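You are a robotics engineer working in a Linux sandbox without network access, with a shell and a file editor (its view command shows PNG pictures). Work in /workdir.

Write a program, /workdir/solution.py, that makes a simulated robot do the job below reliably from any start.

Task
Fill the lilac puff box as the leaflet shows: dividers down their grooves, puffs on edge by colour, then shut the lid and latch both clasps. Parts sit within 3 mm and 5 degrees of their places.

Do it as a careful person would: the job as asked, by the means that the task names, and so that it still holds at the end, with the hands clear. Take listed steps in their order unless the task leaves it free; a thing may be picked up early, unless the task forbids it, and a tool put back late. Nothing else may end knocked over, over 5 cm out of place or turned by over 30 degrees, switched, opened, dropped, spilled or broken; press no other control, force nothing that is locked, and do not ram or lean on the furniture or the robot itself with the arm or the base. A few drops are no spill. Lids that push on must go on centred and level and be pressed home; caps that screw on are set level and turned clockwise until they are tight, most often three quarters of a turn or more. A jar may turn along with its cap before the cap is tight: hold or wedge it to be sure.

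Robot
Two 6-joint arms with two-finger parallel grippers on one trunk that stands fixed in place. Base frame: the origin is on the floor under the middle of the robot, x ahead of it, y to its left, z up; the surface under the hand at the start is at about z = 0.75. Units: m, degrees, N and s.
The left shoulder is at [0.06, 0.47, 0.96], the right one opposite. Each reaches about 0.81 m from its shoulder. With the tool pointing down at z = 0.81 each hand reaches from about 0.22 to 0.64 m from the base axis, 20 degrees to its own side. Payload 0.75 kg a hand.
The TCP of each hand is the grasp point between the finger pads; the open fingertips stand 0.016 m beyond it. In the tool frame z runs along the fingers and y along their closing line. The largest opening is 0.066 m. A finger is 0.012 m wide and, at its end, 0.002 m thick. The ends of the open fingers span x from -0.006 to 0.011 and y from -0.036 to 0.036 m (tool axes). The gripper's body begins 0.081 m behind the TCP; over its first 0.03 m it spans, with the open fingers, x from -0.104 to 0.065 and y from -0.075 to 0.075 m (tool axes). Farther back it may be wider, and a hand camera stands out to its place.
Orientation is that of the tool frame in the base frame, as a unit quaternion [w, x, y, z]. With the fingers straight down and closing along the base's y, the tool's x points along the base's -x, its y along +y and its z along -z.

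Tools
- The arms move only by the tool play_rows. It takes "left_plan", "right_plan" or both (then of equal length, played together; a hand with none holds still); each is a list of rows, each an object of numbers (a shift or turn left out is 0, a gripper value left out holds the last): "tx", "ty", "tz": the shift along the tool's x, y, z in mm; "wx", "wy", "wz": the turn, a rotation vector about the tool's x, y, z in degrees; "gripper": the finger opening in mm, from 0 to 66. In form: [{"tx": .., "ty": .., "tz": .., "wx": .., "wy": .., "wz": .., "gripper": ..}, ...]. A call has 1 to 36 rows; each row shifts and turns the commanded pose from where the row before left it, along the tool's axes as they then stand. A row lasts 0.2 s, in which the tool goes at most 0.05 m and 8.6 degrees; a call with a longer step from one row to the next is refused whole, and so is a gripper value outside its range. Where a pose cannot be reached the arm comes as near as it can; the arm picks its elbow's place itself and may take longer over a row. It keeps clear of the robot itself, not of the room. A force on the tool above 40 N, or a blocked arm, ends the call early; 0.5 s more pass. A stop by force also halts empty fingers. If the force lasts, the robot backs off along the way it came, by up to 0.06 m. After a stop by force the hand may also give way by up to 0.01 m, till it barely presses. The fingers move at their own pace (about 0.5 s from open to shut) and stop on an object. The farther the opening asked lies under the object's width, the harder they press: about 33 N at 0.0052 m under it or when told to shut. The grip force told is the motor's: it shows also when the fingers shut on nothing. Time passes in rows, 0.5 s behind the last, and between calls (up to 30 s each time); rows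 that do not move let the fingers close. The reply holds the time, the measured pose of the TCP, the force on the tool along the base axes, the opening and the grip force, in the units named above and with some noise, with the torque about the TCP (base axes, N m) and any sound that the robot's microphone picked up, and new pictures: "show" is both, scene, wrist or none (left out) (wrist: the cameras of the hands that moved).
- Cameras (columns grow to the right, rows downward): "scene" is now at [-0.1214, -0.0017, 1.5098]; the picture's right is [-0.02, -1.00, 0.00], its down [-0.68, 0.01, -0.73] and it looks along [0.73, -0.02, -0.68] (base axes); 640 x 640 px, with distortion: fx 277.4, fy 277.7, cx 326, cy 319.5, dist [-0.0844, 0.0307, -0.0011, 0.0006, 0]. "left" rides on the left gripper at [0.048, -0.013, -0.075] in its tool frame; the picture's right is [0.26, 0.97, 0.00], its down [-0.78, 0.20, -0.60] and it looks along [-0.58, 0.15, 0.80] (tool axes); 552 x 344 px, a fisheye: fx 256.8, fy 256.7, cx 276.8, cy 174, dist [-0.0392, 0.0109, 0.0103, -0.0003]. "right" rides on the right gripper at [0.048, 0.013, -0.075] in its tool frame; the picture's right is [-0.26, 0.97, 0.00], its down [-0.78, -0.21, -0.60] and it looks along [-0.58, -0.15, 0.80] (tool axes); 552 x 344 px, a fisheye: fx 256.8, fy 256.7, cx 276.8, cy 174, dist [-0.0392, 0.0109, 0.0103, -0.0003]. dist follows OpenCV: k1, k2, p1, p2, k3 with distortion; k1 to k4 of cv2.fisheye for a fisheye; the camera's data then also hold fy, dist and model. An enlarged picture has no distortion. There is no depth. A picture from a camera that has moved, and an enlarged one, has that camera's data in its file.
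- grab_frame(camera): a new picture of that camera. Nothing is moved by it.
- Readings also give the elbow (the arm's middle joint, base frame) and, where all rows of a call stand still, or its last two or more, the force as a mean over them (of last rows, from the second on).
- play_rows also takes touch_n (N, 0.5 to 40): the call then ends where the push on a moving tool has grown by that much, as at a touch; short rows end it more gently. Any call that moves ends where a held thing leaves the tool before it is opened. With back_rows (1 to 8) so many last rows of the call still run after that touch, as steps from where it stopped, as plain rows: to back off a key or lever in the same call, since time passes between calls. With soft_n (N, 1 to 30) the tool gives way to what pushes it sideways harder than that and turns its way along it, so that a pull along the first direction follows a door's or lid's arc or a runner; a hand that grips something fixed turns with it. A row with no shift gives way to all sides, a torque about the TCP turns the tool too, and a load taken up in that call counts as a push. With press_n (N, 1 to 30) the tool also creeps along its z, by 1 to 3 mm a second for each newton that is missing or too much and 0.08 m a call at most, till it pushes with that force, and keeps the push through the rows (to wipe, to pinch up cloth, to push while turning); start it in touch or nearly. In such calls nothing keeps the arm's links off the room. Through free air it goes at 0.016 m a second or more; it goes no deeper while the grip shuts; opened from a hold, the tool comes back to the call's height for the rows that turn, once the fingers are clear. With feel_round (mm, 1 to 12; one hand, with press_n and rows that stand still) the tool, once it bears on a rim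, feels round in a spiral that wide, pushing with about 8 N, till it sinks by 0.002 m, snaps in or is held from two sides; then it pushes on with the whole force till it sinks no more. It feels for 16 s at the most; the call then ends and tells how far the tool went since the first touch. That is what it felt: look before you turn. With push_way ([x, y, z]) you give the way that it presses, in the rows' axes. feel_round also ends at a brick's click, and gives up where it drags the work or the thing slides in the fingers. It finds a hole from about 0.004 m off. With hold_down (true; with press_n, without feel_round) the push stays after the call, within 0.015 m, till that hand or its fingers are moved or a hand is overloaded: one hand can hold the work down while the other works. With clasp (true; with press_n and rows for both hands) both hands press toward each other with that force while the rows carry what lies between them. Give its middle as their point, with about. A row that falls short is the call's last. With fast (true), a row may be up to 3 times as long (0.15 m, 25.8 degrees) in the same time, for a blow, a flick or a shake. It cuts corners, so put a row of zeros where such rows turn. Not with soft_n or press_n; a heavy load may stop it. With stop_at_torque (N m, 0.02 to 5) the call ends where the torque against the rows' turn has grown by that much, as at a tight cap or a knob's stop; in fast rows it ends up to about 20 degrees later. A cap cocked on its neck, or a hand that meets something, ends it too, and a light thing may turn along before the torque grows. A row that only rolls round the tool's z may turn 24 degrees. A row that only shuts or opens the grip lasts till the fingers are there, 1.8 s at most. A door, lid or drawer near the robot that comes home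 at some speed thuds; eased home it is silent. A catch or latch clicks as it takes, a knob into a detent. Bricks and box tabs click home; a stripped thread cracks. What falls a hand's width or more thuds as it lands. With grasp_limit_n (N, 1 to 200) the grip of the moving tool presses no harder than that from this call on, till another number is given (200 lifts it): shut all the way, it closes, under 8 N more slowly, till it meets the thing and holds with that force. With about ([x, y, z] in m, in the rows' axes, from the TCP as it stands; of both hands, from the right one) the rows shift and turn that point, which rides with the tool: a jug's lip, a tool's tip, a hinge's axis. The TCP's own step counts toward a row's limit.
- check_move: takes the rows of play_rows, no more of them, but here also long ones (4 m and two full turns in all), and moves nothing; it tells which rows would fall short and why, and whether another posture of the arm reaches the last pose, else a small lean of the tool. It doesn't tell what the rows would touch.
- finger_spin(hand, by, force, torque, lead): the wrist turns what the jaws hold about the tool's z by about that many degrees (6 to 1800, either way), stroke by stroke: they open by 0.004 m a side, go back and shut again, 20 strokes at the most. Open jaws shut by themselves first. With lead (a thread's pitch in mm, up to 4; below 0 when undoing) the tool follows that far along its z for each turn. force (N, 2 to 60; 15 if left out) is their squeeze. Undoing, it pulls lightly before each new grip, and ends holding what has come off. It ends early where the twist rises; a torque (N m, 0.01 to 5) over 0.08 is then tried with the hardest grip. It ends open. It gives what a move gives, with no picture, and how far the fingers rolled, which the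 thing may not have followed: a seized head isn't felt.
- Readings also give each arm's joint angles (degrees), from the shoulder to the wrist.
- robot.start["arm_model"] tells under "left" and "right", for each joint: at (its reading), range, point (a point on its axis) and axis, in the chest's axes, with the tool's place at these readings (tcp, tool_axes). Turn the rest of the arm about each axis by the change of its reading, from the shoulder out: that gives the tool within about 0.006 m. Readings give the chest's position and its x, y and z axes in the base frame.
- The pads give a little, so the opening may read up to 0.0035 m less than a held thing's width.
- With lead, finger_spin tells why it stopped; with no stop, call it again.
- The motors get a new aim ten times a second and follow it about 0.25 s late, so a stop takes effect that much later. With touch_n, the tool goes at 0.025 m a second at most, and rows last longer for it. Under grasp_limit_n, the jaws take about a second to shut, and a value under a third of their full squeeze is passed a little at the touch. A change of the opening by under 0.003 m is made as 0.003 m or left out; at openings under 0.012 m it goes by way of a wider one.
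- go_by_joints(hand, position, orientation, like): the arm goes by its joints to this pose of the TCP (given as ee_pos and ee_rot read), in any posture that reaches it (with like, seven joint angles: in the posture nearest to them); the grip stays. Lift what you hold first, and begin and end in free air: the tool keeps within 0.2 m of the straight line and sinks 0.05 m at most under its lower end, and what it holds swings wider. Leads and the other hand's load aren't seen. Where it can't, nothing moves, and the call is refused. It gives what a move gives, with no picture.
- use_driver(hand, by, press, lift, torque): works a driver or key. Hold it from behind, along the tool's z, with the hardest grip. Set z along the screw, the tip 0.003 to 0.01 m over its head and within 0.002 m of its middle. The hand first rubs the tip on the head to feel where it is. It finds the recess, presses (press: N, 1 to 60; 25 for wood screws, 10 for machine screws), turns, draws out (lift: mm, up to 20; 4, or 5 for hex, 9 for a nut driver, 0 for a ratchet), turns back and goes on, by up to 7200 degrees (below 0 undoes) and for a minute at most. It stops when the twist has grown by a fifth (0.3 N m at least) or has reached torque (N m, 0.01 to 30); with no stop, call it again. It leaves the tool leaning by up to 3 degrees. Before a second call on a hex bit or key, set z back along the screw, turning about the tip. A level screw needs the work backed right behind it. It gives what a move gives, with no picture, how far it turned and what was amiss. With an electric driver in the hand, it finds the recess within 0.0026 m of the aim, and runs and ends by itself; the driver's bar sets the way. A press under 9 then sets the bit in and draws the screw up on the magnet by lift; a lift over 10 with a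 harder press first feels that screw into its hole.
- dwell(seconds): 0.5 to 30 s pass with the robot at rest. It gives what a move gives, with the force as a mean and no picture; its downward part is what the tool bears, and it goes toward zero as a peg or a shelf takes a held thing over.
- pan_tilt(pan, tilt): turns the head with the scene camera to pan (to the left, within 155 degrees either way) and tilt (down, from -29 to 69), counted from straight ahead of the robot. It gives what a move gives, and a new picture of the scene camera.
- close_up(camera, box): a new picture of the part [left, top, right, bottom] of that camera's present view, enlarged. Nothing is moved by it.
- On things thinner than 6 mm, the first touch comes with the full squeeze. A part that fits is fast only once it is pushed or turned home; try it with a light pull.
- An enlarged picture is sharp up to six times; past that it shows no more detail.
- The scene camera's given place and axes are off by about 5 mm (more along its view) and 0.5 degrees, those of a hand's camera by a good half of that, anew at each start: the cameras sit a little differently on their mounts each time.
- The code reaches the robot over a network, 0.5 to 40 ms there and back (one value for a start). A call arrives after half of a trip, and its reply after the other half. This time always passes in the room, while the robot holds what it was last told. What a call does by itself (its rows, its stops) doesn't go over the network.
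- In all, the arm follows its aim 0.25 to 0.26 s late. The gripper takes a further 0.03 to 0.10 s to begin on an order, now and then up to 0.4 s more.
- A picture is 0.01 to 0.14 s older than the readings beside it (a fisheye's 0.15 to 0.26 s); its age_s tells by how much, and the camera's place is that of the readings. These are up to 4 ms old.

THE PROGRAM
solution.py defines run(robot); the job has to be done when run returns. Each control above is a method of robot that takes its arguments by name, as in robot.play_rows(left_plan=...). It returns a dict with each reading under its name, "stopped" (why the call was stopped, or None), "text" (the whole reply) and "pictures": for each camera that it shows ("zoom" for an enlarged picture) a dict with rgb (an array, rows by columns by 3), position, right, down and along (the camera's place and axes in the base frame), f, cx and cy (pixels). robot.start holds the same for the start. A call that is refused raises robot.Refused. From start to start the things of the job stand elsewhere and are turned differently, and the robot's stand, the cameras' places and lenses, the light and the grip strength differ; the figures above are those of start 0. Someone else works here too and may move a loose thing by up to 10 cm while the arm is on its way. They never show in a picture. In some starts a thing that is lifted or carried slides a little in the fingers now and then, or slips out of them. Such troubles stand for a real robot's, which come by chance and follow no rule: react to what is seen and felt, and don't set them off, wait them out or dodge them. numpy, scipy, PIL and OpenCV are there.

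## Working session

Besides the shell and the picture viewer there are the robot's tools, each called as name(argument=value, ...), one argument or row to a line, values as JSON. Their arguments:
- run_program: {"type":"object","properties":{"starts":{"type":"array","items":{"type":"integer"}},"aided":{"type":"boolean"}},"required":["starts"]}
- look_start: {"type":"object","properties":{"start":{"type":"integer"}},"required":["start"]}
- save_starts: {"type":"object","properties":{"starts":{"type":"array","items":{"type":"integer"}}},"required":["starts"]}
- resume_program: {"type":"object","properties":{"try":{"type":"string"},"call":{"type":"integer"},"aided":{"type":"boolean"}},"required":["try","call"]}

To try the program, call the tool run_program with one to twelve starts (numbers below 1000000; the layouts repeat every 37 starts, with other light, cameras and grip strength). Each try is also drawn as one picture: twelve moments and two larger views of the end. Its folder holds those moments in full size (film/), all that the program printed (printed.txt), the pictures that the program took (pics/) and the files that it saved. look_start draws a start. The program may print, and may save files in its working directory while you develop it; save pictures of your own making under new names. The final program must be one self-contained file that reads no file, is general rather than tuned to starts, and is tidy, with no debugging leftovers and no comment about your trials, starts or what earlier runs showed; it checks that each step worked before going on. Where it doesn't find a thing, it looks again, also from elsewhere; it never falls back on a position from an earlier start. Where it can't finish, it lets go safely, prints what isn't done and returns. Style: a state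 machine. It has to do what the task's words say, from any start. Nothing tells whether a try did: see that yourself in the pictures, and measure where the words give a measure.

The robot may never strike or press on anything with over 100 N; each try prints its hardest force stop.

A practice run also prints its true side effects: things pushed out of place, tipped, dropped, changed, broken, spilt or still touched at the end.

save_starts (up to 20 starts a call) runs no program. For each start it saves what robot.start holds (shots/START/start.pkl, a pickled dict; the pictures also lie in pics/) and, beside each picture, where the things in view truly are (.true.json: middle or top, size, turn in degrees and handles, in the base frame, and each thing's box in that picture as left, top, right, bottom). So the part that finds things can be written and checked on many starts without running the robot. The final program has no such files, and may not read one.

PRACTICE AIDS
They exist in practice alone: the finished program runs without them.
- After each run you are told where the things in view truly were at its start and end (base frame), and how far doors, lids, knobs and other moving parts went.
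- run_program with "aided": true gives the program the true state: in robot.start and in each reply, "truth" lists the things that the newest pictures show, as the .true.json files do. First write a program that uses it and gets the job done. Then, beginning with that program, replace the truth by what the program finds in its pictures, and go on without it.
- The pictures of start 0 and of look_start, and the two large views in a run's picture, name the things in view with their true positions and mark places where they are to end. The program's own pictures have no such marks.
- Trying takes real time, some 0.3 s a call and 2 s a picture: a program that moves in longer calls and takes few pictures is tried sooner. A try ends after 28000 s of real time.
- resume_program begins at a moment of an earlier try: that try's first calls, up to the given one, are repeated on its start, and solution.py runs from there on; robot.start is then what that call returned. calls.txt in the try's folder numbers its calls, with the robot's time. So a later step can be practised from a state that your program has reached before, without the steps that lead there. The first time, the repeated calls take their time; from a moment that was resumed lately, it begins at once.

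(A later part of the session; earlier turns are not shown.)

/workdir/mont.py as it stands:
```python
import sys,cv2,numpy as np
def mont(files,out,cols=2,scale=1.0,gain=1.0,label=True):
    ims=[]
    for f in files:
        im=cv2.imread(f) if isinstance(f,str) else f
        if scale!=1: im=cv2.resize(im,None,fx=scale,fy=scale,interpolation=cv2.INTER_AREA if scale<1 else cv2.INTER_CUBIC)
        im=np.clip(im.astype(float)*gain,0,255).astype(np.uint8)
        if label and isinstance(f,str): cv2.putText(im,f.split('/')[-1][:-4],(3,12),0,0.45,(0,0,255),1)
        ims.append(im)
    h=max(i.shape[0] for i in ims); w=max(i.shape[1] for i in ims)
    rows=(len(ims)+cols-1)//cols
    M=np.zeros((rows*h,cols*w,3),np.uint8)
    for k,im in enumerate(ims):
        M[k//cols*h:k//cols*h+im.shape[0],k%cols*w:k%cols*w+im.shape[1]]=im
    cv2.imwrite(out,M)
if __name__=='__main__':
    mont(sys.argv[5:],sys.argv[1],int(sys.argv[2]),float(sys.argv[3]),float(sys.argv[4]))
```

```bash
cd /workdir && cat src/arm.py
```

```text
# ---------------------------------------------------------------- one arm

STILL = {'tx': 0.0}
RIM_SQUEEZE = 8
EDGE_SQUEEZE = 14


class Trouble(Exception):
    """A step did not work out; the text says what was seen."""


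class OutOfReach(Trouble):
    """A move was not begun, because the joints don't allow it."""


class Strayed(Trouble):
    """A part is not where it should be; place is where it was last known, or where it was laid on purpose."""

    def __init__(self, part, place, how, laid=False):
        super().__init__('the %s %s' % (part.name, how))
        self.part, self.place, self.laid, self.searched = part, place, laid, []


def quaternion_pose(position, q):
    return pose(Rot.from_quat([q[1], q[2], q[3], q[0]]).as_matrix(), position)


def row_of(move):
    values = np.r_[1000 * move[:3, 3], np.degrees(to_vec(move)[3:])]
    return dict(zip(('tx', 'ty', 'tz', 'wx', 'wy', 'wz'), map(float, values)))


def nominal_mount(name):
    s = SIDE[name]
    along = unit([-0.5768, 0.1527 * s, 0.8025])
    right = unit([0.2562 * s, 0.9666, 0.0])
    right = unit(right - along * (right @ along))
    return pose(np.column_stack([right, np.cross(along, right), along]), [0.0483, -0.0128 * s, -0.0742])


def lead(q, sense):
    """How far the command has to lie ahead of joints that move in the given sense, for weight and friction."""
    load = 1.6 * (UPPER_ARM[0] * np.cos(q[1]) + UPPER_ARM[1] * np.sin(q[1])) + FOREARM * np.sin(q[1] + q[2]) - 0.4
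    sag = np.array([0, -0.8 - 1.7 * load, -0.5, 0, -0.05, 0])
    return np.radians(sag + sense * np.array([0.25, 0.53 + load, 0.37, 0.11, 0.08, 0.24]))


def with_lead(goal, start):
    return goal + lead(goal, np.clip((goal - start) / np.radians(0.06), -1, 1))


class Arm:
    """Keeps the commanded joints and the calibration of one arm."""

    def __init__(self, robot, name):
        self.robot, self.name = robot, name
        self.mount = nominal_mount(name)
        self.base, self.offset, self.offsets, self.clicks = np.eye(4), np.zeros(6), {}, 0
        self.cast = self.part = self.held = None
        self.by_rim, self.trust = False, 0.0
        self.lens = View(robot.start['pictures'][name])
        self.read(robot.start)
        self.lose_track()

    def lose_track(self):
        self.command = self.q + lead(self.q, 0)
        self.unsure = np.full(6, np.radians(1.0) ** 2)

    def keep_track(self, start, last):
        """Corrects the reckoned command by where the joints have come to rest; last began the move's final leg."""
        moved = self.q - last
        stuck = np.abs(moved) < np.radians(0.2)
        ahead = np.clip(self.command - self.q, lead(self.q, -1), lead(self.q, 1))
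        ahead = np.where(stuck, ahead, lead(self.q, np.sign(moved)))
        self.unsure += np.radians(0.03) ** 2 + (0.004 * np.abs(self.q - start).max()) ** 2
        gain = self.unsure / (self.unsure + np.radians(np.where(stuck, 0.3, 0.17)) ** 2)
        self.command = self.command + gain * (self.q + ahead - self.command)
        self.unsure *= 1 - gain * ~stuck

    def read(self, reply):
        n = self.name
        self.reply = reply
        self.clicks += 'click' in str(reply.get('heard'))
        self.width, self.squeeze = reply[n + '_gripper_width'], reply[n + '_gripper_force']
        q = np.radians(np.array(reply[n + '_joint angles'], float)[[0, 1, 3, 4, 5, 6]])
        q[[0, 3, 5]] *= -SIDE[n]
        turned = quaternion_pose((0, 0, 0), reply[n + '_ee_rot'])

        def misfit(q):
            T = forward(n, q)
            elbow = shoulder(n) + rot('z', np.degrees(q[0])) @ rot('y', np.degrees(q[1])) @ [UPPER_ARM[0], 0, UPPER_ARM[1]]
            return np.r_[T[:3, 3] - reply[n + '_ee_pos'], elbow - reply[n + '_elbow'], 0.05 * to_vec(inv(turned) @ T)[3:]]

        r, J = slopes(misfit, q)
        self.q = q - np.linalg.solve(J.T @ J + 0.06 ** 2 * np.eye(6), J.T @ r)

    @property
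    def tool(self):
        """Where the tool truly is, as far as the pictures have shown."""
        return self.tool_at(self.q)

    def tool_at(self, q):
        return self.base @ forward(self.name, q + self.offset)

    def reach(self, T):
        return wrist_reach(self.name, inv(self.base) @ T)

    def strain(self, *poses):
        return max(strain_of(self.name, inv(self.base) @ T) for T in poses)

    def joints_for(self, T):
        q = inverse(self.name, inv(self.base) @ T)
        if self.reach(T) > 0.603 or np.any(q < JOINT_LOW) or np.any(q > JOINT_HIGH):
            raise OutOfReach('the %s arm cannot reach %s' % (self.name, T[:3, 3].round(3)))
        return q - self.offset

    def rows_to(self, joints, step, spin=6.0):
        """Rows that lead the command through the given joint angles."""
        rows, q0 = [], self.command
        for q1 in joints:
            n = 1
            while True:
                path = [forward(self.name, q0 + (q1 - q0) * k / n) for k in range(n + 1)]
                moves = np.array([to_vec(inv(a) @ b) for a, b in zip(path, path[1:])])
                excess = max(np.linalg.norm(moves[:, :3], axis=1).max() / step,
                             np.degrees(np.linalg.norm(moves[:, 3:], axis=1).max()) / spin)
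                if excess <= 1:
                    break
                n = max(n + 1, int(n * excess))
            rows += [row_of(from_vec(move)) for move in moves]
            q0 = q1
        return rows

    def send(self, rows, **options):
        """Plays rows; a stop or an emptied grip is a trouble."""
        self.read(self.robot.play_rows(**{self.name + '_plan': rows}, **options))
        stopped = self.reply['stopped']
        if stopped:
            self.recover()
        self.check_hold()
        if stopped:
            raise Trouble('the %s arm was stopped: %s' % (self.name, stopped))

    def wait(self, seconds):
        self.read(self.robot.dwell(seconds=seconds))

    def recover(self):
        self.wait(0.5)
        self.lose_track()

    def check_hold(self):
        if self.part and self.width < (WIDE if self.by_rim else self.part.thinnest):
            part, self.part = self.part, None
            raise Strayed(part, self.tool @ self.held, 'has left the fingers')

    def play(self, path, step, spin):
        """Leads the joints along a path that begins where they are."""
        commands = [with_lead(path[1], path[0]) - path[1] + path[0]] + [with_lead(b, a) for a, b in zip(path, path[1:])]
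        rows = self.rows_to(commands, step, spin) + [STILL] * 2
        for k in range(0, len(rows), 36):
            self.send(rows[k:k + 36])
        if np.abs(self.q - path[-1]).max() > np.radians(15):
            raise Trouble('the %s arm has not followed its path' % self.name)
        self.command = commands[-1]
        self.keep_track(path[0], path[-2])

    def travel(self, *poses):
        """A quick move by the joints through free air, with its middle lifted where it would sag."""
        path = [self.q]
        for goal in map(self.joints_for, poses):
            first, middle, last = (self.tool_at(q) @ TIP for q in (path[-1], (path[-1] + goal) / 2, goal))
            sag = min(first[2, 3], last[2, 3]) - middle[2, 3]
            if sag > 0.005:
                with suppress(OutOfReach):
                    path.append(self.joints_for(shift(z=sag) @ middle @ inv(TIP)))
            path.append(goal)
        self.play(path, 0.04, 8.0)

    def glide(self, *goals, step=0.01):
        """A slow move in straight lines."""
        path, start = [self.q], self.tool
        for goal in goals:
            way = to_vec(inv(start) @ goal)
            count = int(np.ceil(max(np.linalg.norm(way[:3]) / 0.025, np.linalg.norm(way[3:]) / 0.1, 1e-3)))
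            path += [self.joints_for(start @ from_vec(way * k / count)) for k in range(1, count + 1)]
            start = goal
        self.play(path, step, 4.0)

    def withdraw(self, goal):
        """Goes straight toward a goal, as far as the arm can."""
        try:
            self.glide(goal, step=0.02)
        except OutOfReach:
            self.send([row_of(pose(p=(inv(self.tool) @ goal)[:3, 3] / 10))] * 10 + [STILL] * 2)
            self.lose_track()

    def rise(self, height):
        """Takes the fingertips straight up to a height over the table, drawing in where the reach ends."""
        goal = shift(z=TABLE + height - (self.tool @ TIP)[2, 3]) @ self.tool
        if goal[2, 3] > self.tool[2, 3] + 0.005:
            while self.reach(goal) > 0.597:
                goal = pose(p=0.002 * unit(shoulder(self.name) - goal[:3, 3])) @ goal
            self.withdraw(goal)

    def off_by(self, goal):
        """How far the fingertips, or the part that they hold, are from a goal; height counts less."""
        point = self.held if self.part else TIP
        way = ((self.tool @ point)[:3, 3] - (goal @ point)[:3, 3]) * [1, 1, 0.4]
        return float(np.hypot(np.linalg.norm(way), 0.03 * np.linalg.norm(to_vec(inv(self.tool) @ goal)[3:])))

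    def settle(self, goal, within, tries=4):
        """Closes in on a goal, unless something holds the hand back."""
        for _ in range(tries):
            before = self.off_by(goal)
            if before > within:
                self.glide(goal)
            if self.off_by(goal) > max(0.003, 0.8 * before):
                break

    def short_of(self, goal):
        """How far the fingertips have stayed behind a goal, along their own way."""
        return float((inv(self.tool @ TIP) @ goal @ TIP)[2, 3])

    def ease(self, *rows, **options):
        """Takes the strain off the joints, so that they stay at rest through the rows that follow."""
        eased = self.q + lead(self.q, 0)
        self.send(self.rows_to([eased], 0.04, 8.0) + list(rows), **options)
        self.command = eased

    def grip(self, opening, **options):
        self.ease({'gripper': 1000.0 * opening}, **options)

    def take(self, part, place, thickest=None):
        """Shuts the fingers on the faces of a part that stands at a place; tells whether they hold it, and it alone."""
        thickest = thickest or part.thickest
        self.grip(0.0, grasp_limit_n=200)
        if self.width > thickest:
            self.wait(0.5)
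        if part.thinnest <= self.width <= thickest:
            held = inv(self.tool) @ place
            self.part, self.by_rim = part, False
            self.held = pose(rot('y', np.degrees(np.arctan2(held[0, 2], held[2, 2]))), held[:3, 3] * [1, 0, 1])
            if isinstance(part, Puff):
                part.narrow, part.squash, part.covering = 1.0, self.width / (2 * PUFF_SHAPE[2]), None
        return self.part is not None

    def take_by_rim(self, part, place):
        """Shuts the fingers lightly across a puff; its held frame then has x along their closing line."""
        self.grip(0.0, grasp_limit_n=RIM_SQUEEZE)
        self.wait(1.5)
        if WIDE < self.width < 0.057:
            held = inv(self.tool) @ place
            axis = unit(held[:3, 1] * [1, 0, 1])
            self.part, self.by_rim = part, True
            self.held = pose(np.column_stack([(0, 1, 0), axis, np.cross((0, 1, 0), axis)]), held[:3, 3] * [1, 0, 1])
            part.narrow = min((self.width + 0.002) / (2 * PUFF_RADIUS), 1.0)
        return self.part is not None

    def take_by_edges(self, part, place):
        """Shuts the fingers across a lying plate while their tips bear on what it lies on."""
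        self.glide(self.tool @ shift(z=0.008), step=0.003)
        self.send([{'gripper': 0.0}, STILL], grasp_limit_n=EDGE_SQUEEZE)
        self.wait(1.5)
        if 0.05 < self.width < 0.057:
            self.part, self.by_rim, self.held = part, True, inv(self.tool) @ place
            self.held[1, 3] = 0
        return self.part is not None

    def release(self, opening):
        self.part = None
        self.grip(opening)

    def picture(self, half=0.95, down=-0.55, right=0.0):
        """An undistorted picture round a direction of the hand's camera."""
        ends = self.lens.pixels([[right - half, down, 1], [right + half, down, 1]])
        row = np.clip(ends[:, 1].mean(), 8, self.lens.h - 8)
        box = [max(ends[0, 0], 0), row - 6, min(ends[1, 0], self.lens.w), row + 6]
        reply = self.robot.close_up(camera=self.name, box=[int(round(v)) for v in box])
        return View(reply['pictures']['zoom'], self.cast)

    def picture_of(self, T, half):
        x, y, z = (inv(self.tool @ self.mount) @ T)[:3, 3]
        way = np.clip(np.array([y, x]) / max(z, 0.03), -1.2, 1.2)
        aim = np.clip(way, -0.7, 0.7)
        view = self.picture(half + np.abs(way - aim).max(), *aim)
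        view.T = self.tool @ self.mount
        return view

    def calibrate(self, view):
        """Finds the camera's place on the hand from the fingertips' outline."""
        def edges(view, T, reach):
            return find_steps(view, -view.grey, T, finger_lines(inv(T)[:3, 3], self.width), reach, 0.08)

        nominal = nominal_mount(self.name)
        fit = Fit(view, edges, lambda x: inv(nominal @ from_vec(x)), np.repeat([0.003, 0.005], 3), 24)
        if fit.share > 0.7:
            self.mount = inv(fit.T)
        return fit.share > 0.7

    def head_for(self, thing):
        """Takes up the joint errors that were last seen at a thing."""
        self.offset = self.offsets.get(thing.name, self.offset)

    def locate(self, thing, view, wide=False):
        """Fits a thing on the table and this arm's joint errors to a picture; tells whether it fitted.
        The errors turn the hand by some degrees, but hardly shift it: at first sight the base takes up that shift."""
        def base(x):
            return self.base if self.offsets else pose(p=(self.tool - self.tool_at(self.q + x[:6]))[:3, 3] * [1, 1, 0])

        def place(x):
            return inv(base(x) @ forward(self.name, self.q + self.offset + x[:6]) @ self.mount) @ thing.pose @ planar(x[6:])

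        def backing(fit):
            """The box's long edges would fit anywhere along it, so those across it have to fit as well."""
            return fit.lesser_share(6, 7) if isinstance(thing, Box) else fit.share

        wide = wide or thing.viewer != self.name
        doubt = (0.15, 0.5) if thing.name in self.offsets else (0.3, 1.2) if self.offsets else (0.3, 3.0)
        sigma = np.r_[np.radians(np.repeat(doubt, 3)), (0.012, 0.012, 0.04) if wide else (0.003, 0.003, 0.01)]
        reach = np.ceil((0.13 if wide else 0.08) * view.f[0])
        fit = Fit(view, thing.edges, place, sigma, reach)
        for spread in (1, 1, 2, 2, 3, 3, 4, 4) * wide:
            if spread > 1 and backing(fit) > 0.55:
                break
            start = search(view, thing, place, sigma * np.repeat((1, spread), (6, 3)), 4000)[0]
            other = Fit(view, thing.edges, place, sigma, reach, start)
            fit = max(fit, other, key=lambda f: (f.share + backing(f)) * min(f.count, 40))
        if np.any(np.array([fit.share, backing(fit), fit.count]) < ((0.45, 0.35, 40) if wide else (0.38, 0.2, 20))):
            return False
        if self.cast is None:
            self.cast = view.white
        self.base = base(fit.x)
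        self.offset = self.offsets[thing.name] = self.offset + fit.x[:6]
        thing.pose, thing.viewer = thing.pose @ planar(fit.x[6:]), self.name
        if isinstance(thing, Box):
            view.box = fit.T
        return True

    def inspect(self, view):
        """Fits the pose of the held part to a picture; trust is then 1, or else the share of it that showed as expected."""
        part, self.trust = self.part, 0.0
        pads = pose(p=inv(self.held)[:3, 3] * [1, 0, 1]) @ shift(z=-0.009)
        for scale, share in ((1, 0.6), (3.5, 0.66)):
            fit = Fit(view, part.edges, lambda x: inv(self.mount) @ self.held @ pads @ form(part, x) @ inv(pads),
                      part.play * scale, np.ceil(0.04 * scale * view.f[0]))
            self.trust = self.trust or fit.share * min(fit.count / 16, 1)
            if fit.share >= share and fit.count >= 15:
                self.held = self.held @ pads @ from_vec(fit.x) @ inv(pads)
                part.play, self.trust = part.later_play, 1.0
                break

    def spot(self, part, guesses, view, sigma, wide=None):
        """The pose of a part that fits a picture best, sought near some guesses, or as wide round them; or None."""
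        seen = inv(self.tool @ self.mount)
        if wide is not None:
            guesses = guesses[:1] + roam(view, seen, part, guesses, wide)
        best, most = None, 0.45
        for guess in guesses:
            fit = Fit(view, part.edges, lambda x: seen @ guess @ form(part, x), sigma,
                      np.ceil(2.5 * sigma[:3].max() / max((seen @ guess)[2, 3], 0.05) * view.f[0] + 3))
            if fit.share > most and fit.count >= 15:
                best, most = guess @ from_vec(fit.x), fit.share
        return best
```

```bash
cd /workdir && sed -n 268,300p runs/054_start306/calls.txt | cut -c1-260; ls runs/054_start306/pics | tail -8; ls runs/054_start306/film
```

```text
268 395.8 s close_up
269 397.4 s play_rows
270 398.9 s play_rows
271 400.9 s dwell
272 400.9 s close_up
273 402.7 s play_rows
274 406.0 s play_rows
275 406.9 s play_rows
276 409.3 s play_rows
277 409.3 s close_up
278 411.3 s play_rows
279 411.3 s close_up
280 413.4 s play_rows
281 414.3 s play_rows
282 415.3 s dwell
283 416.3 s dwell
284 417.3 s dwell
285 418.4 s play_rows
286 420.6 s play_rows
287 422.9 s play_rows
288 425.8 s play_rows
289 426.9 s pan_tilt
290 426.9 s close_up
291 429.0 s play_rows
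317_zoom.json
317_zoom.png
319_zoom.json
319_zoom.png
330_scene.json
330_scene.png
331_zoom.json
331_zoom.png
00_0s.png
01_23s.png
02_50s.png
03_74s.png
04_98s.png
05_123s.png
06_155s.png
07_194s.png
08_241s.png
09_301s.png
10_373s.png
11_429s.png
```

```bash
cd /workdir && ls runs/054_start306/pics/*.png | tail -6; python mont.py v/m.jpg 2 0.8 1.0 runs/054_start306/pics/317_zoom.png runs/054_start306/pics/319_zoom.png runs/054_start306/pics/331_zoom.png runs/054_start306/film/11_429s.png; sed -n 291,300p runs/054_start306/calls.txt
```

```text
runs/054_start306/pics/308_zoom.png
runs/054_start306/pics/312_zoom.png
runs/054_start306/pics/317_zoom.png
runs/054_start306/pics/319_zoom.png
runs/054_start306/pics/330_scene.png
runs/054_start306/pics/331_zoom.png
291 429.0 s play_rows
```

View /workdir/v/m.jpg

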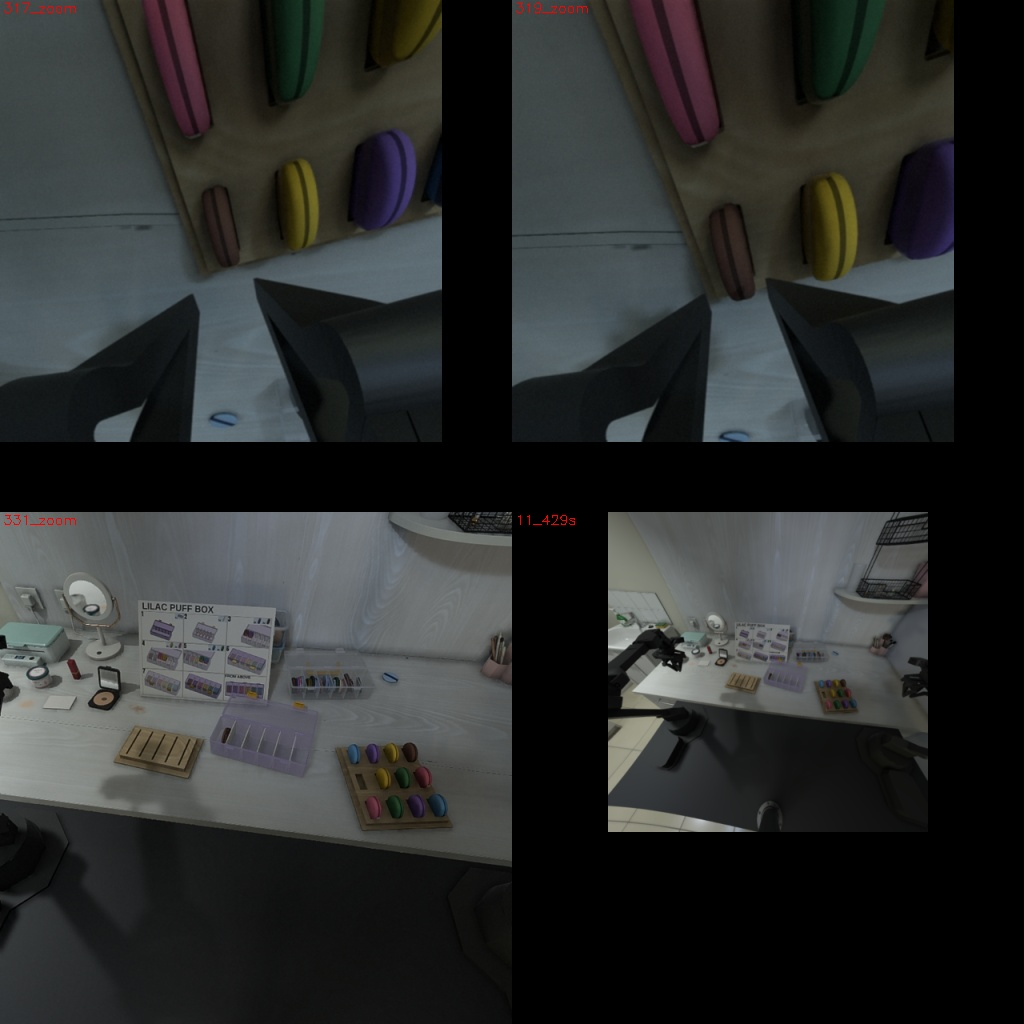

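```bash
cd /workdir && cat src/log.py; cat build.sh final.sh; cat src/p8.py src/p13.py
```

```text
# ======== dev logging layer
import pickle,traceback
np.set_printoptions(precision=2,suppress=True,linewidth=200)
LOG=[];LAST={}
def fmt(T): v=to_vec(T);return '%s %s'%((v[:3]*1000).round(1),np.degrees(v[3:]).round(1))
_print=print
def print(*a):
    LAST['lines']=LAST.get('lines',0)+1
    if LAST['lines']==20000: raise SystemError('too many lines')
    s=' '.join(map(str,a));open('out.txt','a').write(s+'\n')
    if s.startswith(('Trouble','Giving','Not done','Done','EXC','ROOM','DROP')): _print(s)
log=print
Arm.force=property(lambda a:np.array(a.reply.get(a.name+'_mean force',a.reply[a.name+'_force']),float))
_fi=Fit.__init__
def _fit(self,*a,**k): _fi(self,*a,**k);LAST['fit']=self;LAST.get('fits',[]).append(self)
Fit.__init__=_fit
def _entry(a,v):
    if not hasattr(v,'no'):
        v.no=len(LOG);v.im=np.clip(v.rgb[:,:,::-1]*(190/v.white.max()),0,255).astype(np.uint8).copy()
        LOG.append(dict(arm=a.name,state=LAST.get('state'),jpg=cv2.imencode('.jpg',v.rgb,[1,97,cv2.IMWRITE_JPEG_SAMPLING_FACTOR,cv2.IMWRITE_JPEG_SAMPLING_FACTOR_444])[1],cast=v.cast,f=v.f,c=v.c,tool=a.tool,mount=a.mount,q=a.q,base=a.base,offset=a.offset,width=a.width,part=a.part and a.part.name,held0=a.held,poses={t.name:t.pose for t in LAST['things']},dividers=set(LAST['things'][0].dividers),lid=LAST['things'][0].lid))
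    return LOG[v.no]
def _mark(v,col):
    f=LAST['fit']
    for p,k in zip(v.pixels(apply(f.T,f.found[:,:3])),f.met):
        if abs(p).max()<3000: cv2.circle(v.im,(int(p[0]*16),int(p[1]*16)),14,col if k else (0,0,255),-1,cv2.LINE_AA,4)
    cv2.imwrite('d%03d.jpg'%v.no,v.im)
_loc=Arm.locate
def _locate(a,th,v,**k):
    e=_entry(a,v);LAST['fits']=[];ok=_loc(a,th,v,**k);F=LAST.pop('fits');f=LAST['fit']=max(F,key=lambda f:(f.share+(f.lesser_share(6,7) if th.name=='box' else f.share))*min(f.count,40));e.update(T=f.T,thing=th.name,pose=th.pose,tool1=a.tool,ok=ok);_mark(v,(0,160,0))
    print('  %d'%v.no,a.name[0],th.name,'ok' if ok else 'NO','W%d'%len(F) if len(F)>1 else '','s %.2f n %d b %.2f'%(f.share,f.count,f.lesser_share(6,7)),'moved',(f.x[6:]*[1000,1000,57]).round(1),'tip',fmt(inv(th.pose)@a.tool@TIP@DOWN));return ok
Arm.locate=_locate
_ins=Arm.inspect
def _inspect(a,v):
    e=_entry(a,v);h=a.held;_ins(a,v);ok=a.trust==1;f=LAST['fit'];e['held']=a.held;_mark(v,(255,100,0))
    print('  %d    held'%v.no,'ok' if ok else 'NO %.2f'%a.trust,'s %.2f n %d'%(f.share,f.count),'by',fmt(inv(h)@a.held),'at',fmt(inv(LAST['things'][0].pose)@a.tool@a.held));return ok
Arm.inspect=_inspect
_sp=Arm.spot
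def _spot(a,part,guesses,v,*r,**k):
    e=_entry(a,v);LAST['fits']=[];T=_sp(a,part,guesses,v,*r,**k);fits=LAST.pop('fits')
    if not fits: print('  %d    spot'%v.no,'no guess');cv2.imwrite('d%03d.jpg'%v.no,v.im);return T
    f=LAST['fit']=max(fits,key=lambda f:f.share*(f.count>=15));e.setdefault('spots',[]).append((part.name,guesses[0],T));_mark(v,(255,0,255))
    print('  %d    spot'%v.no,part.name,'s %.2f n %d'%(f.share,f.count),T is not None and fmt(inv(guesses[0])@T));return T
Arm.spot=_spot
_ma=LooseDivider.match
def _match(part,v,*r):
    q,P=_ma(part,v,*r)
    if 'job' in LAST and LAST['state']=='pick_divider':
        a=LAST['job'].arm
        e=_entry(a,v);e.setdefault('matches',[]).append((v.T,r,q,P));_mark(v,(255,0,255));print('  %d    match'%v.no)
    return q,P
LooseDivider.match=_match
_ia=LooseDivider.in_the_air
def _air(part,v,g):
    P=_ia(part,v,g);_entry(LAST['job'].other(LAST['job'].arm),v).update(camera=v.T,guess=g)
    for Q,c in((g,(0,200,255)),(P,(255,0,255))):
        if Q is not None: cv2.polylines(v.im,[np.rint(v.project(apply(Q,part.corners)).clip(-3000,3000)).astype(np.int32)],True,c,1,cv2.LINE_AA)
    cv2.imwrite('d%03d.jpg'%v.no,v.im);print('  %d    air'%v.no);return P
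LooseDivider.in_the_air=_air
_si=LooseDivider.sightings
def _sightings(part,views,seats):
    R=list(_si(part,views,seats))
    for v in views:
        _entry(LAST['job'].arm,v).update(camera=v.T,seats=seats)
        for q,P in sorted(R,key=lambda r:-r[0])[:3][::-1]:
            uv=v.project(apply(P,part.corners));cv2.polylines(v.im,[np.rint(uv.clip(-3000,3000)).astype(np.int32)],True,(255,0,255) if q==max(r[0] for r in R) else (0,200,255),1,cv2.LINE_AA)
        cv2.imwrite('d%03d.jpg'%v.no,v.im)
    print('  %d %d    sightings'%(views[0].no,views[1].no),sorted([round(float(r[0]),2) for r in R])[::-1][:6]);return R
LooseDivider.sightings=_sightings
def _snap(job):
    d={k:v for k,v in job.__dict__.items() if k not in('robot','arms','left','right','arm','scene','first_scene')}
    d['armstate']={a.name:{k:v for k,v in a.__dict__.items() if k not in('robot','reply','lens')} for a in job.arms};d['armname']=getattr(job,'arm',job.left).name
    return d
def _plain(o):
    if isinstance(o,np.ndarray): return ('nd',o.round(6).tolist())
    if isinstance(o,(np.floating,np.integer,np.bool_)): return o.item()
    if isinstance(o,Counter): return ('counter',dict(o))
    if isinstance(o,dict): return {k:_plain(v) for k,v in o.items()}
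    if isinstance(o,list): return [_plain(v) for v in o]
    if isinstance(o,(Box,Rack,Tray,Puff,Divider,Strayed)): return ('obj',type(o).__name__,{k:_plain(v) for k,v in o.__dict__.items() if k not in('rim','lid_rim','ribs')})
    return o
def _unplain(o):
    if isinstance(o,tuple) and o and o[0]=='nd': return np.array(o[1])
    if isinstance(o,tuple) and o and o[0]=='counter': return Counter(o[1])
    if isinstance(o,tuple) and o and o[0]=='obj':
        c=globals()[o[1]];x=c() if c in(Box,Rack,Tray) else c.__new__(c);x.__dict__.update(_unplain(o[2]));return x
    if isinstance(o,dict): return {k:_unplain(v) for k,v in o.items()}
    if isinstance(o,list): return [_unplain(v) for v in o]
    return o
class _Count:
    def __init__(s,r,n): s.r=r;s.n=n;s.Refused=r.Refused;s.start=r.start;s.clock=0
    def __getattr__(s,k):
        f=getattr(s.r,k)
        def g(**kw):
            s.n+=1;r=f(**kw);s.clock=r.get('clock',s.clock)
            if r.get('truth'): LAST['truth']=r['truth']
            if r.get('heard'): print('  heard',r['heard'])
            if r.get('stopped'): print('  stopped',r['stopped'])
            return r
        return g
def _wrap(name):
    f=getattr(Job,name)
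    def g(job):
        LAST['state']=name;r=job.robot;LAST['n']=LAST.get('n',0)+1
        if LAST['n']>700: raise SystemError('too many states')
        if name!='choose': print('STATE',name,'call',r.n,'t %.0f'%r.clock,'goal',job.goal)
        if name in('shut_lid','latch','finish'): trace(r,name)
        open('states.txt','a').write(repr((r.n,name,_plain(_snap(job))))+'\n')
        return f(job)
    setattr(Job,name,g)
for _n in 'regroup make_room check_divider check_puffs begin survey choose finish fetch_divider seat_divider fetch_puff pass_puff pass_divider seat_puff drop_puff lift_misplaced shut_lid latch find_puff find_divider scan_table pick_puff pick_divider lay_aside'.split():
    if hasattr(Job,_n): _wrap(_n)
_fot=find_on_table
def find_on_table(v,t,o):
    T=_fot(v,t,o);cv2.imwrite('s%03d.jpg'%len(LOG),np.clip(v.rgb[:,:,::-1]*(190/v.white.max()),0,255).astype(np.uint8));print('  survey',t.name,T is not None and fmt(T));return T
def _score(robot):
    t=robot.grab_frame(camera='scene')['truth'];t=t['things'] if isinstance(t,dict) else t
    d=np.array([x['centre'] for x in t if x['name']=='divider']);b=[x for x in t if 'box' in x['name']][0]
    B=flat_pose(*b['centre'][:2],0.781,b['yaw']+90)@shift(0.0021)
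    if len(d)==5 and abs(apply(inv(B),d)[:,0]).max()<0.003:
        e=apply(inv(B),d);e=e[np.argsort(-e[:,1])];print('TRUE mean of dividers',e.mean(0)*1000);B=B@flat_pose(e[:,0].mean()/3,e[:,1].mean()/2,0,-np.degrees(np.polyfit(e[:,1],e[:,0],1)[0]))
    o=[]
    for x in t:
        p=apply(inv(B),x['centre'])
        if x['name']=='divider': k=np.argmin(abs(p[1]-np.array(GROOVES)));e=p-[0,GROOVES[k],0];n='D%d'%k
        elif 'cushion' in x['name']: k=min((i for i in range(12) if PLACES[i][0] in x['name']),key=lambda i:abs(p[1]-PLACES[i][1]));e=p-[0,PLACES[k][1],0];n='P%d'%k
        else: continue
        o.append((np.linalg.norm(e)*1000,n,e*1000,(x['yaw']-yaw_of(B)+45)%90-45,x['tilt']))
    for r in sorted(o,key=lambda r:(r[1][0],int(r[1][1:]))): print('TRUE',r[1],r[2].round(1),'%.0f'%r[3],r[4])
    print('Done score: n %d worst'%len(o),' '.join('%s %.1f'%(r[1],r[0]) for r in sorted(o,key=lambda r:-r[0])[:3]),'yaw %.0f'%max(abs(r[3]) for r in o))
def trace(robot,tag=''):
    if 'truth' not in LAST and 'truth' not in robot.start: return
    t=robot.grab_frame(camera='scene')['truth'];t=t['things'] if isinstance(t,dict) else t
    d=np.array([x['centre'] for x in t if x['name']=='divider']);b=[x for x in t if 'box' in x['name']]
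    if not b: return print('TRACE',tag,'box hidden')
    b=b[0];B=flat_pose(*b['centre'][:2],0.781,b['yaw']+90)@shift(0.0021)
    P=np.array([x['centre'] for x in t if 'cushion' in x['name']]);o=''
    e=apply(inv(B),d) if len(d) else []
    if len(e)>2 and abs(e[:,0]).max()<0.005:
        B=B@flat_pose(0,0,0,-np.degrees(np.polyfit(e[:,1],e[:,0],1)[0]));P=apply(inv(B),P);P=P[np.argsort(-P[:,1])]
        o='div %.1f puffs %s mean %.1f'%(1000*e[:,0].mean(),' '.join('%.0f'%x for x in 1000*P[:,0]),1000*P[:,0].mean())
    print('TRACE',tag,'box',(np.array(b['centre'])*1000).round(),'%.1f'%yaw_of(B),'tilt',b['tilt'],o)
def tips(arm,tag=''):
    T=inv(LAST['things'][0].pose)@arm.tool;w=arm.width/2
    t=apply(T,[(0.0038,w,0.0164),(0.0038,-w,0.0164)]);t=t[np.argsort(t[:,0])]
    print('   ',tag,'near',(t[0]*1000).round(1),'far',(t[1]*1000).round(1),'al %.1f'%np.degrees(np.arctan2(t[1,2]-t[0,2],t[1,0]-t[0,0])),'w %.1f'%(arm.width*1000),arm.reply[arm.name+'_gripper_force'],'F',(LAST['things'][0].pose[:3,:3].T@arm.force).round(1))
_send=Arm.send
def _sendlog(a,rows,**k):
    try: _send(a,rows,**k)
    finally:
        if LAST.get('state')=='latch' and (a.tool@TIP)[2,3]<TABLE+0.09: tips(a,str(rows[0].get('gripper','P' if 'press_n' in k else ''))[:4])
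        if LAST.get('state')=='latch' and (a.tool@TIP)[2,3]<TABLE+0.075:
            open('press.txt','a').write(repr((a.name,rows,{x:(list(map(float,y)) if x=='push_way' else y) for x,y in k.items()},a.q.tolist(),a.force.tolist(),a.reply[a.name+'_ft_torque']))+'\n')
            if globals().get('TRACE'): trace(a.robot)
Arm.send=_sendlog
def run(robot):
    R=globals().get('RESUME');robot=_Count(robot,R[0] if R else 0)
    if R: robot.start=dict(robot.dwell(seconds=0.5),pictures={n:robot.grab_frame(camera=n)['pictures'][n] for n in SIDE})
    job=LAST['job']=Job(robot)
    if R:
        d=_unplain(R[2])
        for a in job.arms:
            q,w=a.q,a.width;a.__dict__.update(d['armstate'][a.name]);a.q,a.width=q,w
            if a.cast is not None: a.cast=np.float32(a.cast)
        job.arm=getattr(job,d.pop('armname'));d.pop('armstate');job.__dict__.update(d);job.begin=getattr(job,R[1])
    LAST['things']=(job.box,job.rack,job.tray)
    try:
        if 'probe' in globals(): probe(job)
        else: job.run()
    except Exception: print('EXC',traceback.format_exc())
    finally:
        if 'truth' in robot.start or 'truth' in LAST: _score(robot)
        print('END t %.0f'%robot.clock,'box',job.box.pose is not None and fmt(job.box.pose));pickle.dump(LOG,open('log.pkl','wb'))
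#!/bin/bash
cd /workdir; cat src/geo.py src/track.py src/things.py src/arm.py $(for f in "$@"; do echo src/$f.py; done) > solution.py; python -m py_compile solution.py
#!/bin/bash
cd /workdir; cat src/geo.py src/track.py src/things.py src/arm.py src/job.py | grep -v '^ *log(' > solution.py; python -m py_compile solution.py

# dev: the fingers open by themselves now and then
def truth_now(robot):
    t=robot.grab_frame(camera='scene').get('truth',[]);return t['things'] if isinstance(t,dict) else t
def tell(robot,name,tag):
    B=LAST['things'][0].pose
    c=[x for x in truth_now(robot) if (x['name']=='divider' if name=='divider' else 'cushion' in x['name'] and name.split()[0] in x['name'])]
    print('   ',tag,name,[(tuple((apply(inv(B),x['centre'])*1000).round().astype(int).tolist()),round(x['yaw']-yaw_of(B)),x['tilt']) for x in c])
_send2=Arm.send
def _sendslip(a,rows,**k):
    if 'rng' not in LAST: LAST['rng']=np.random.default_rng(int(abs(a.robot.start['right_ee_pos'][0])*1e4)+SEED);LAST['drops']=0
    rng=LAST['rng']
    if a.part is not None and isinstance(a.part,DROP_KINDS) and LAST['state'] in DROP_STATES:
        if not hasattr(a.part,'fuse'): a.part.fuse=int(rng.integers(2,FUSE)) if rng.random()<DROP_P and LAST['drops']<MAX_DROPS else 10**6
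        moving=[i for i,r in enumerate(rows) if 'wx' in r]
        if len(rows)>3 and a.part.fuse<len(moving) and not k and not any('gripper' in r for r in rows) and not (LAST['state'].startswith('pass_') and all(x.part for x in LAST['job'].arms)):
            n=min(moving[a.part.fuse],32);a.part.fuse=10**6;LAST['drops']+=1
            rows=[dict(r) for r in (rows+[STILL]*3)[:n+3]];rows[n]['gripper']=min(66,1000*a.width+16);name=a.part.name
            a.robot.play_rows(**{a.name+'_plan':rows});a.robot.play_rows(**{a.name+'_plan':[{'gripper':0},STILL,STILL]})
            a.wait(1.0);a.lose_track();print('DROP',name,'in',LAST['state'],a.name,'at',fmt(inv(LAST['things'][0].pose)@a.tool@a.held));tell(a.robot,name,'lies')
            a.check_hold();return
        a.part.fuse-=min(len(moving),a.part.fuse)
    _send2(a,rows,**k)
Arm.send=_sendslip
def _told(name):
    f=getattr(Job,name)
    def g(j):
        name=j.strays[0].part.name;tell(j.robot,name,'before');r=f(j);tell(j.robot,name,'after');return r
    setattr(Job,name,g)
_told('pick_puff');_told('pick_divider')
SEED=1;DROP_KINDS=(Puff,);DROP_P=0.4;FUSE=20;MAX_DROPS=4;DROP_STATES=('seat_puff',)

# dev: the belief of a thing jumps while the arm is on its way, as if it had been moved
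_ap=Job.approach
def _jump(j,thing):
    if 'rng2' not in LAST: LAST['rng2']=np.random.default_rng(int(abs(j.robot.start['right_ee_pos'][0])*1e4)+7);LAST['jumps']=Counter()
    rng=LAST['rng2'];key=(thing.name,LAST['state'])
    if thing.viewer and LAST['jumps'][key]<1 and rng.random()<JUMP_P.get(LAST['state'],0):
        LAST['jumps'][key]+=1;a=rng.uniform(0,2*np.pi);d=rng.uniform(0.03,0.1);t=rng.uniform(-12,12)
        thing.pose=shift(d*np.cos(a),d*np.sin(a))@thing.pose@turn('z',t);print('DROP jump',key,'%.0f %.0f mm %.0f deg'%(1000*d*np.cos(a),1000*d*np.sin(a),t))
def _approach(j,thing,goal): _jump(j,thing);return _ap(j,thing,goal)
Job.approach=_approach
_la=Job.latch
def _latch(j): LAST['state']='latch';_jump(j,j.box);return _la(j)
Job.latch=_latch
JUMP_P=dict(fetch_divider=0.25,seat_divider=0.2,fetch_puff=0.1,seat_puff=0.1,shut_lid=0.5,latch=0.25)
```

```bash
cd /workdir && grep -l "passed its limit" runs/0[45]*/printed.txt runs/0[45]*/out.txt 2>/dev/null | head -30; grep -h "passed its limit" runs/0[45]*/printed.txt | cut -c1-110 | sort | uniq -c; ls runs | tail -15; ls runs/053_start7
```

```text
runs/042_start21/printed.txt
runs/050_start12/printed.txt
runs/050_start15/printed.txt
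runs/054_start306/printed.txt
runs/042_start21/out.txt
runs/050_start12/out.txt
runs/050_start15/out.txt
runs/052_start24/out.txt
runs/053_start19/out.txt
      1 Trouble: the left arm was stopped: stopped in row 10 (left hand): the force on the tool passed its limit at 40
      1 Trouble: the left arm was stopped: stopped in row 10 (left hand): the force on the tool passed its limit at 44
      1 Trouble: the left arm was stopped: stopped in row 8 (left hand): the force on the tool passed its limit at 46 
      1 Trouble: the left arm was stopped: stopped in row 9 (left hand): the force on the tool passed its limit at 45 
      1 Trouble: the left arm was stopped: stopped in row 9 (left hand): the force on the tool passed its limit at 46 
      1 Trouble: the left arm was stopped: stopped in row 9 (left hand): the force on the tool passed its limit at 48 
      1 Trouble: the right arm was stopped: stopped in row 2 (right hand): the force on the tool passed its limit at 4
053_start10
053_start13
053_start19
053_start24
053_start7
054_start306
054_start309
054_start320
054_start333
054_start340
054_start351
054_start362
054_start373
054_start384
054_start395
calls.txt
d000.jpg
d001.jpg
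d002.jpg
d003.jpg
d004.jpg
d005.jpg
d006.jpg
d007.jpg
d008.jpg
d009.jpg
d010.jpg
d011.jpg
d012.jpg
d013.jpg
d014.jpg
d015.jpg
d016.jpg
d017.jpg
d018.jpg
d019.jpg
d020.jpg
d021.jpg
d022.jpg
d023.jpg
d024.jpg
d025.jpg
d026.jpg
d027.jpg
d028.jpg
d029.jpg
d030.jpg
d031.jpg
d032.jpg
d033.jpg
d034.jpg
d035.jpg
d036.jpg
d037.jpg
d038.jpg
d039.jpg
d040.jpg
d041.jpg
d042.jpg
d043.jpg
d044.jpg
d045.jpg
d046.jpg
d047.jpg
d048.jpg
d049.jpg
d050.jpg
d051.jpg
d052.jpg
d053.jpg
d054.jpg
d055.jpg
d056.jpg
d057.jpg
d058.jpg
d059.jpg
d060.jpg
d061.jpg
d062.jpg
d063.jpg
d064.jpg
d065.jpg
d066.jpg
d067.jpg
d068.jpg
d069.jpg
d070.jpg
d071.jpg
d072.jpg
d073.jpg
d074.jpg
d075.jpg
d076.jpg
d077.jpg
d078.jpg
d079.jpg
d080.jpg
d081.jpg
d082.jpg
d083.jpg
d084.jpg
d085.jpg
d086.jpg
d087.jpg
d088.jpg
d089.jpg
d090.jpg
d091.jpg
d092.jpg
d093.jpg
d094.jpg
d095.jpg
d096.jpg
d097.jpg
d098.jpg
d099.jpg
d100.jpg
d101.jpg
d102.jpg
d103.jpg
d104.jpg
d105.jpg
d106.jpg
d107.jpg
d108.jpg
d109.jpg
d110.jpg
d111.jpg
d112.jpg
d113.jpg
d114.jpg
d115.jpg
d116.jpg
d117.jpg
d118.jpg
d119.jpg
d120.jpg
d121.jpg
d122.jpg
d123.jpg
d124.jpg
d125.jpg
d126.jpg
d127.jpg
d128.jpg
d129.jpg
d130.jpg
d131.jpg
d132.jpg
d133.jpg
d134.jpg
d135.jpg
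d136.jpg
d137.jpg
d138.jpg
d139.jpg
d140.jpg
d141.jpg
d142.jpg
d143.jpg
d144.jpg
d145.jpg
d146.jpg
d147.jpg
d148.jpg
d149.jpg
d150.jpg
d151.jpg
d152.jpg
d153.jpg
d154.jpg
d155.jpg
d156.jpg
d157.jpg
d158.jpg
d159.jpg
d160.jpg
d161.jpg
d162.jpg
d163.jpg
d164.jpg
d165.jpg
d166.jpg
d167.jpg
d168.jpg
d169.jpg
d170.jpg
d171.jpg
d172.jpg
d173.jpg
d174.jpg
d175.jpg
d176.jpg
d177.jpg
d178.jpg
d179.jpg
d180.jpg
d181.jpg
d182.jpg
d183.jpg
d184.jpg
d185.jpg
d186.jpg
d187.jpg
d188.jpg
d189.jpg
d190.jpg
d191.jpg
d192.jpg
d193.jpg
d194.jpg
film
film.png
log.pkl
out.txt
pics
press.txt
printed.txt
s000.jpg
solution.py
states.txt
```

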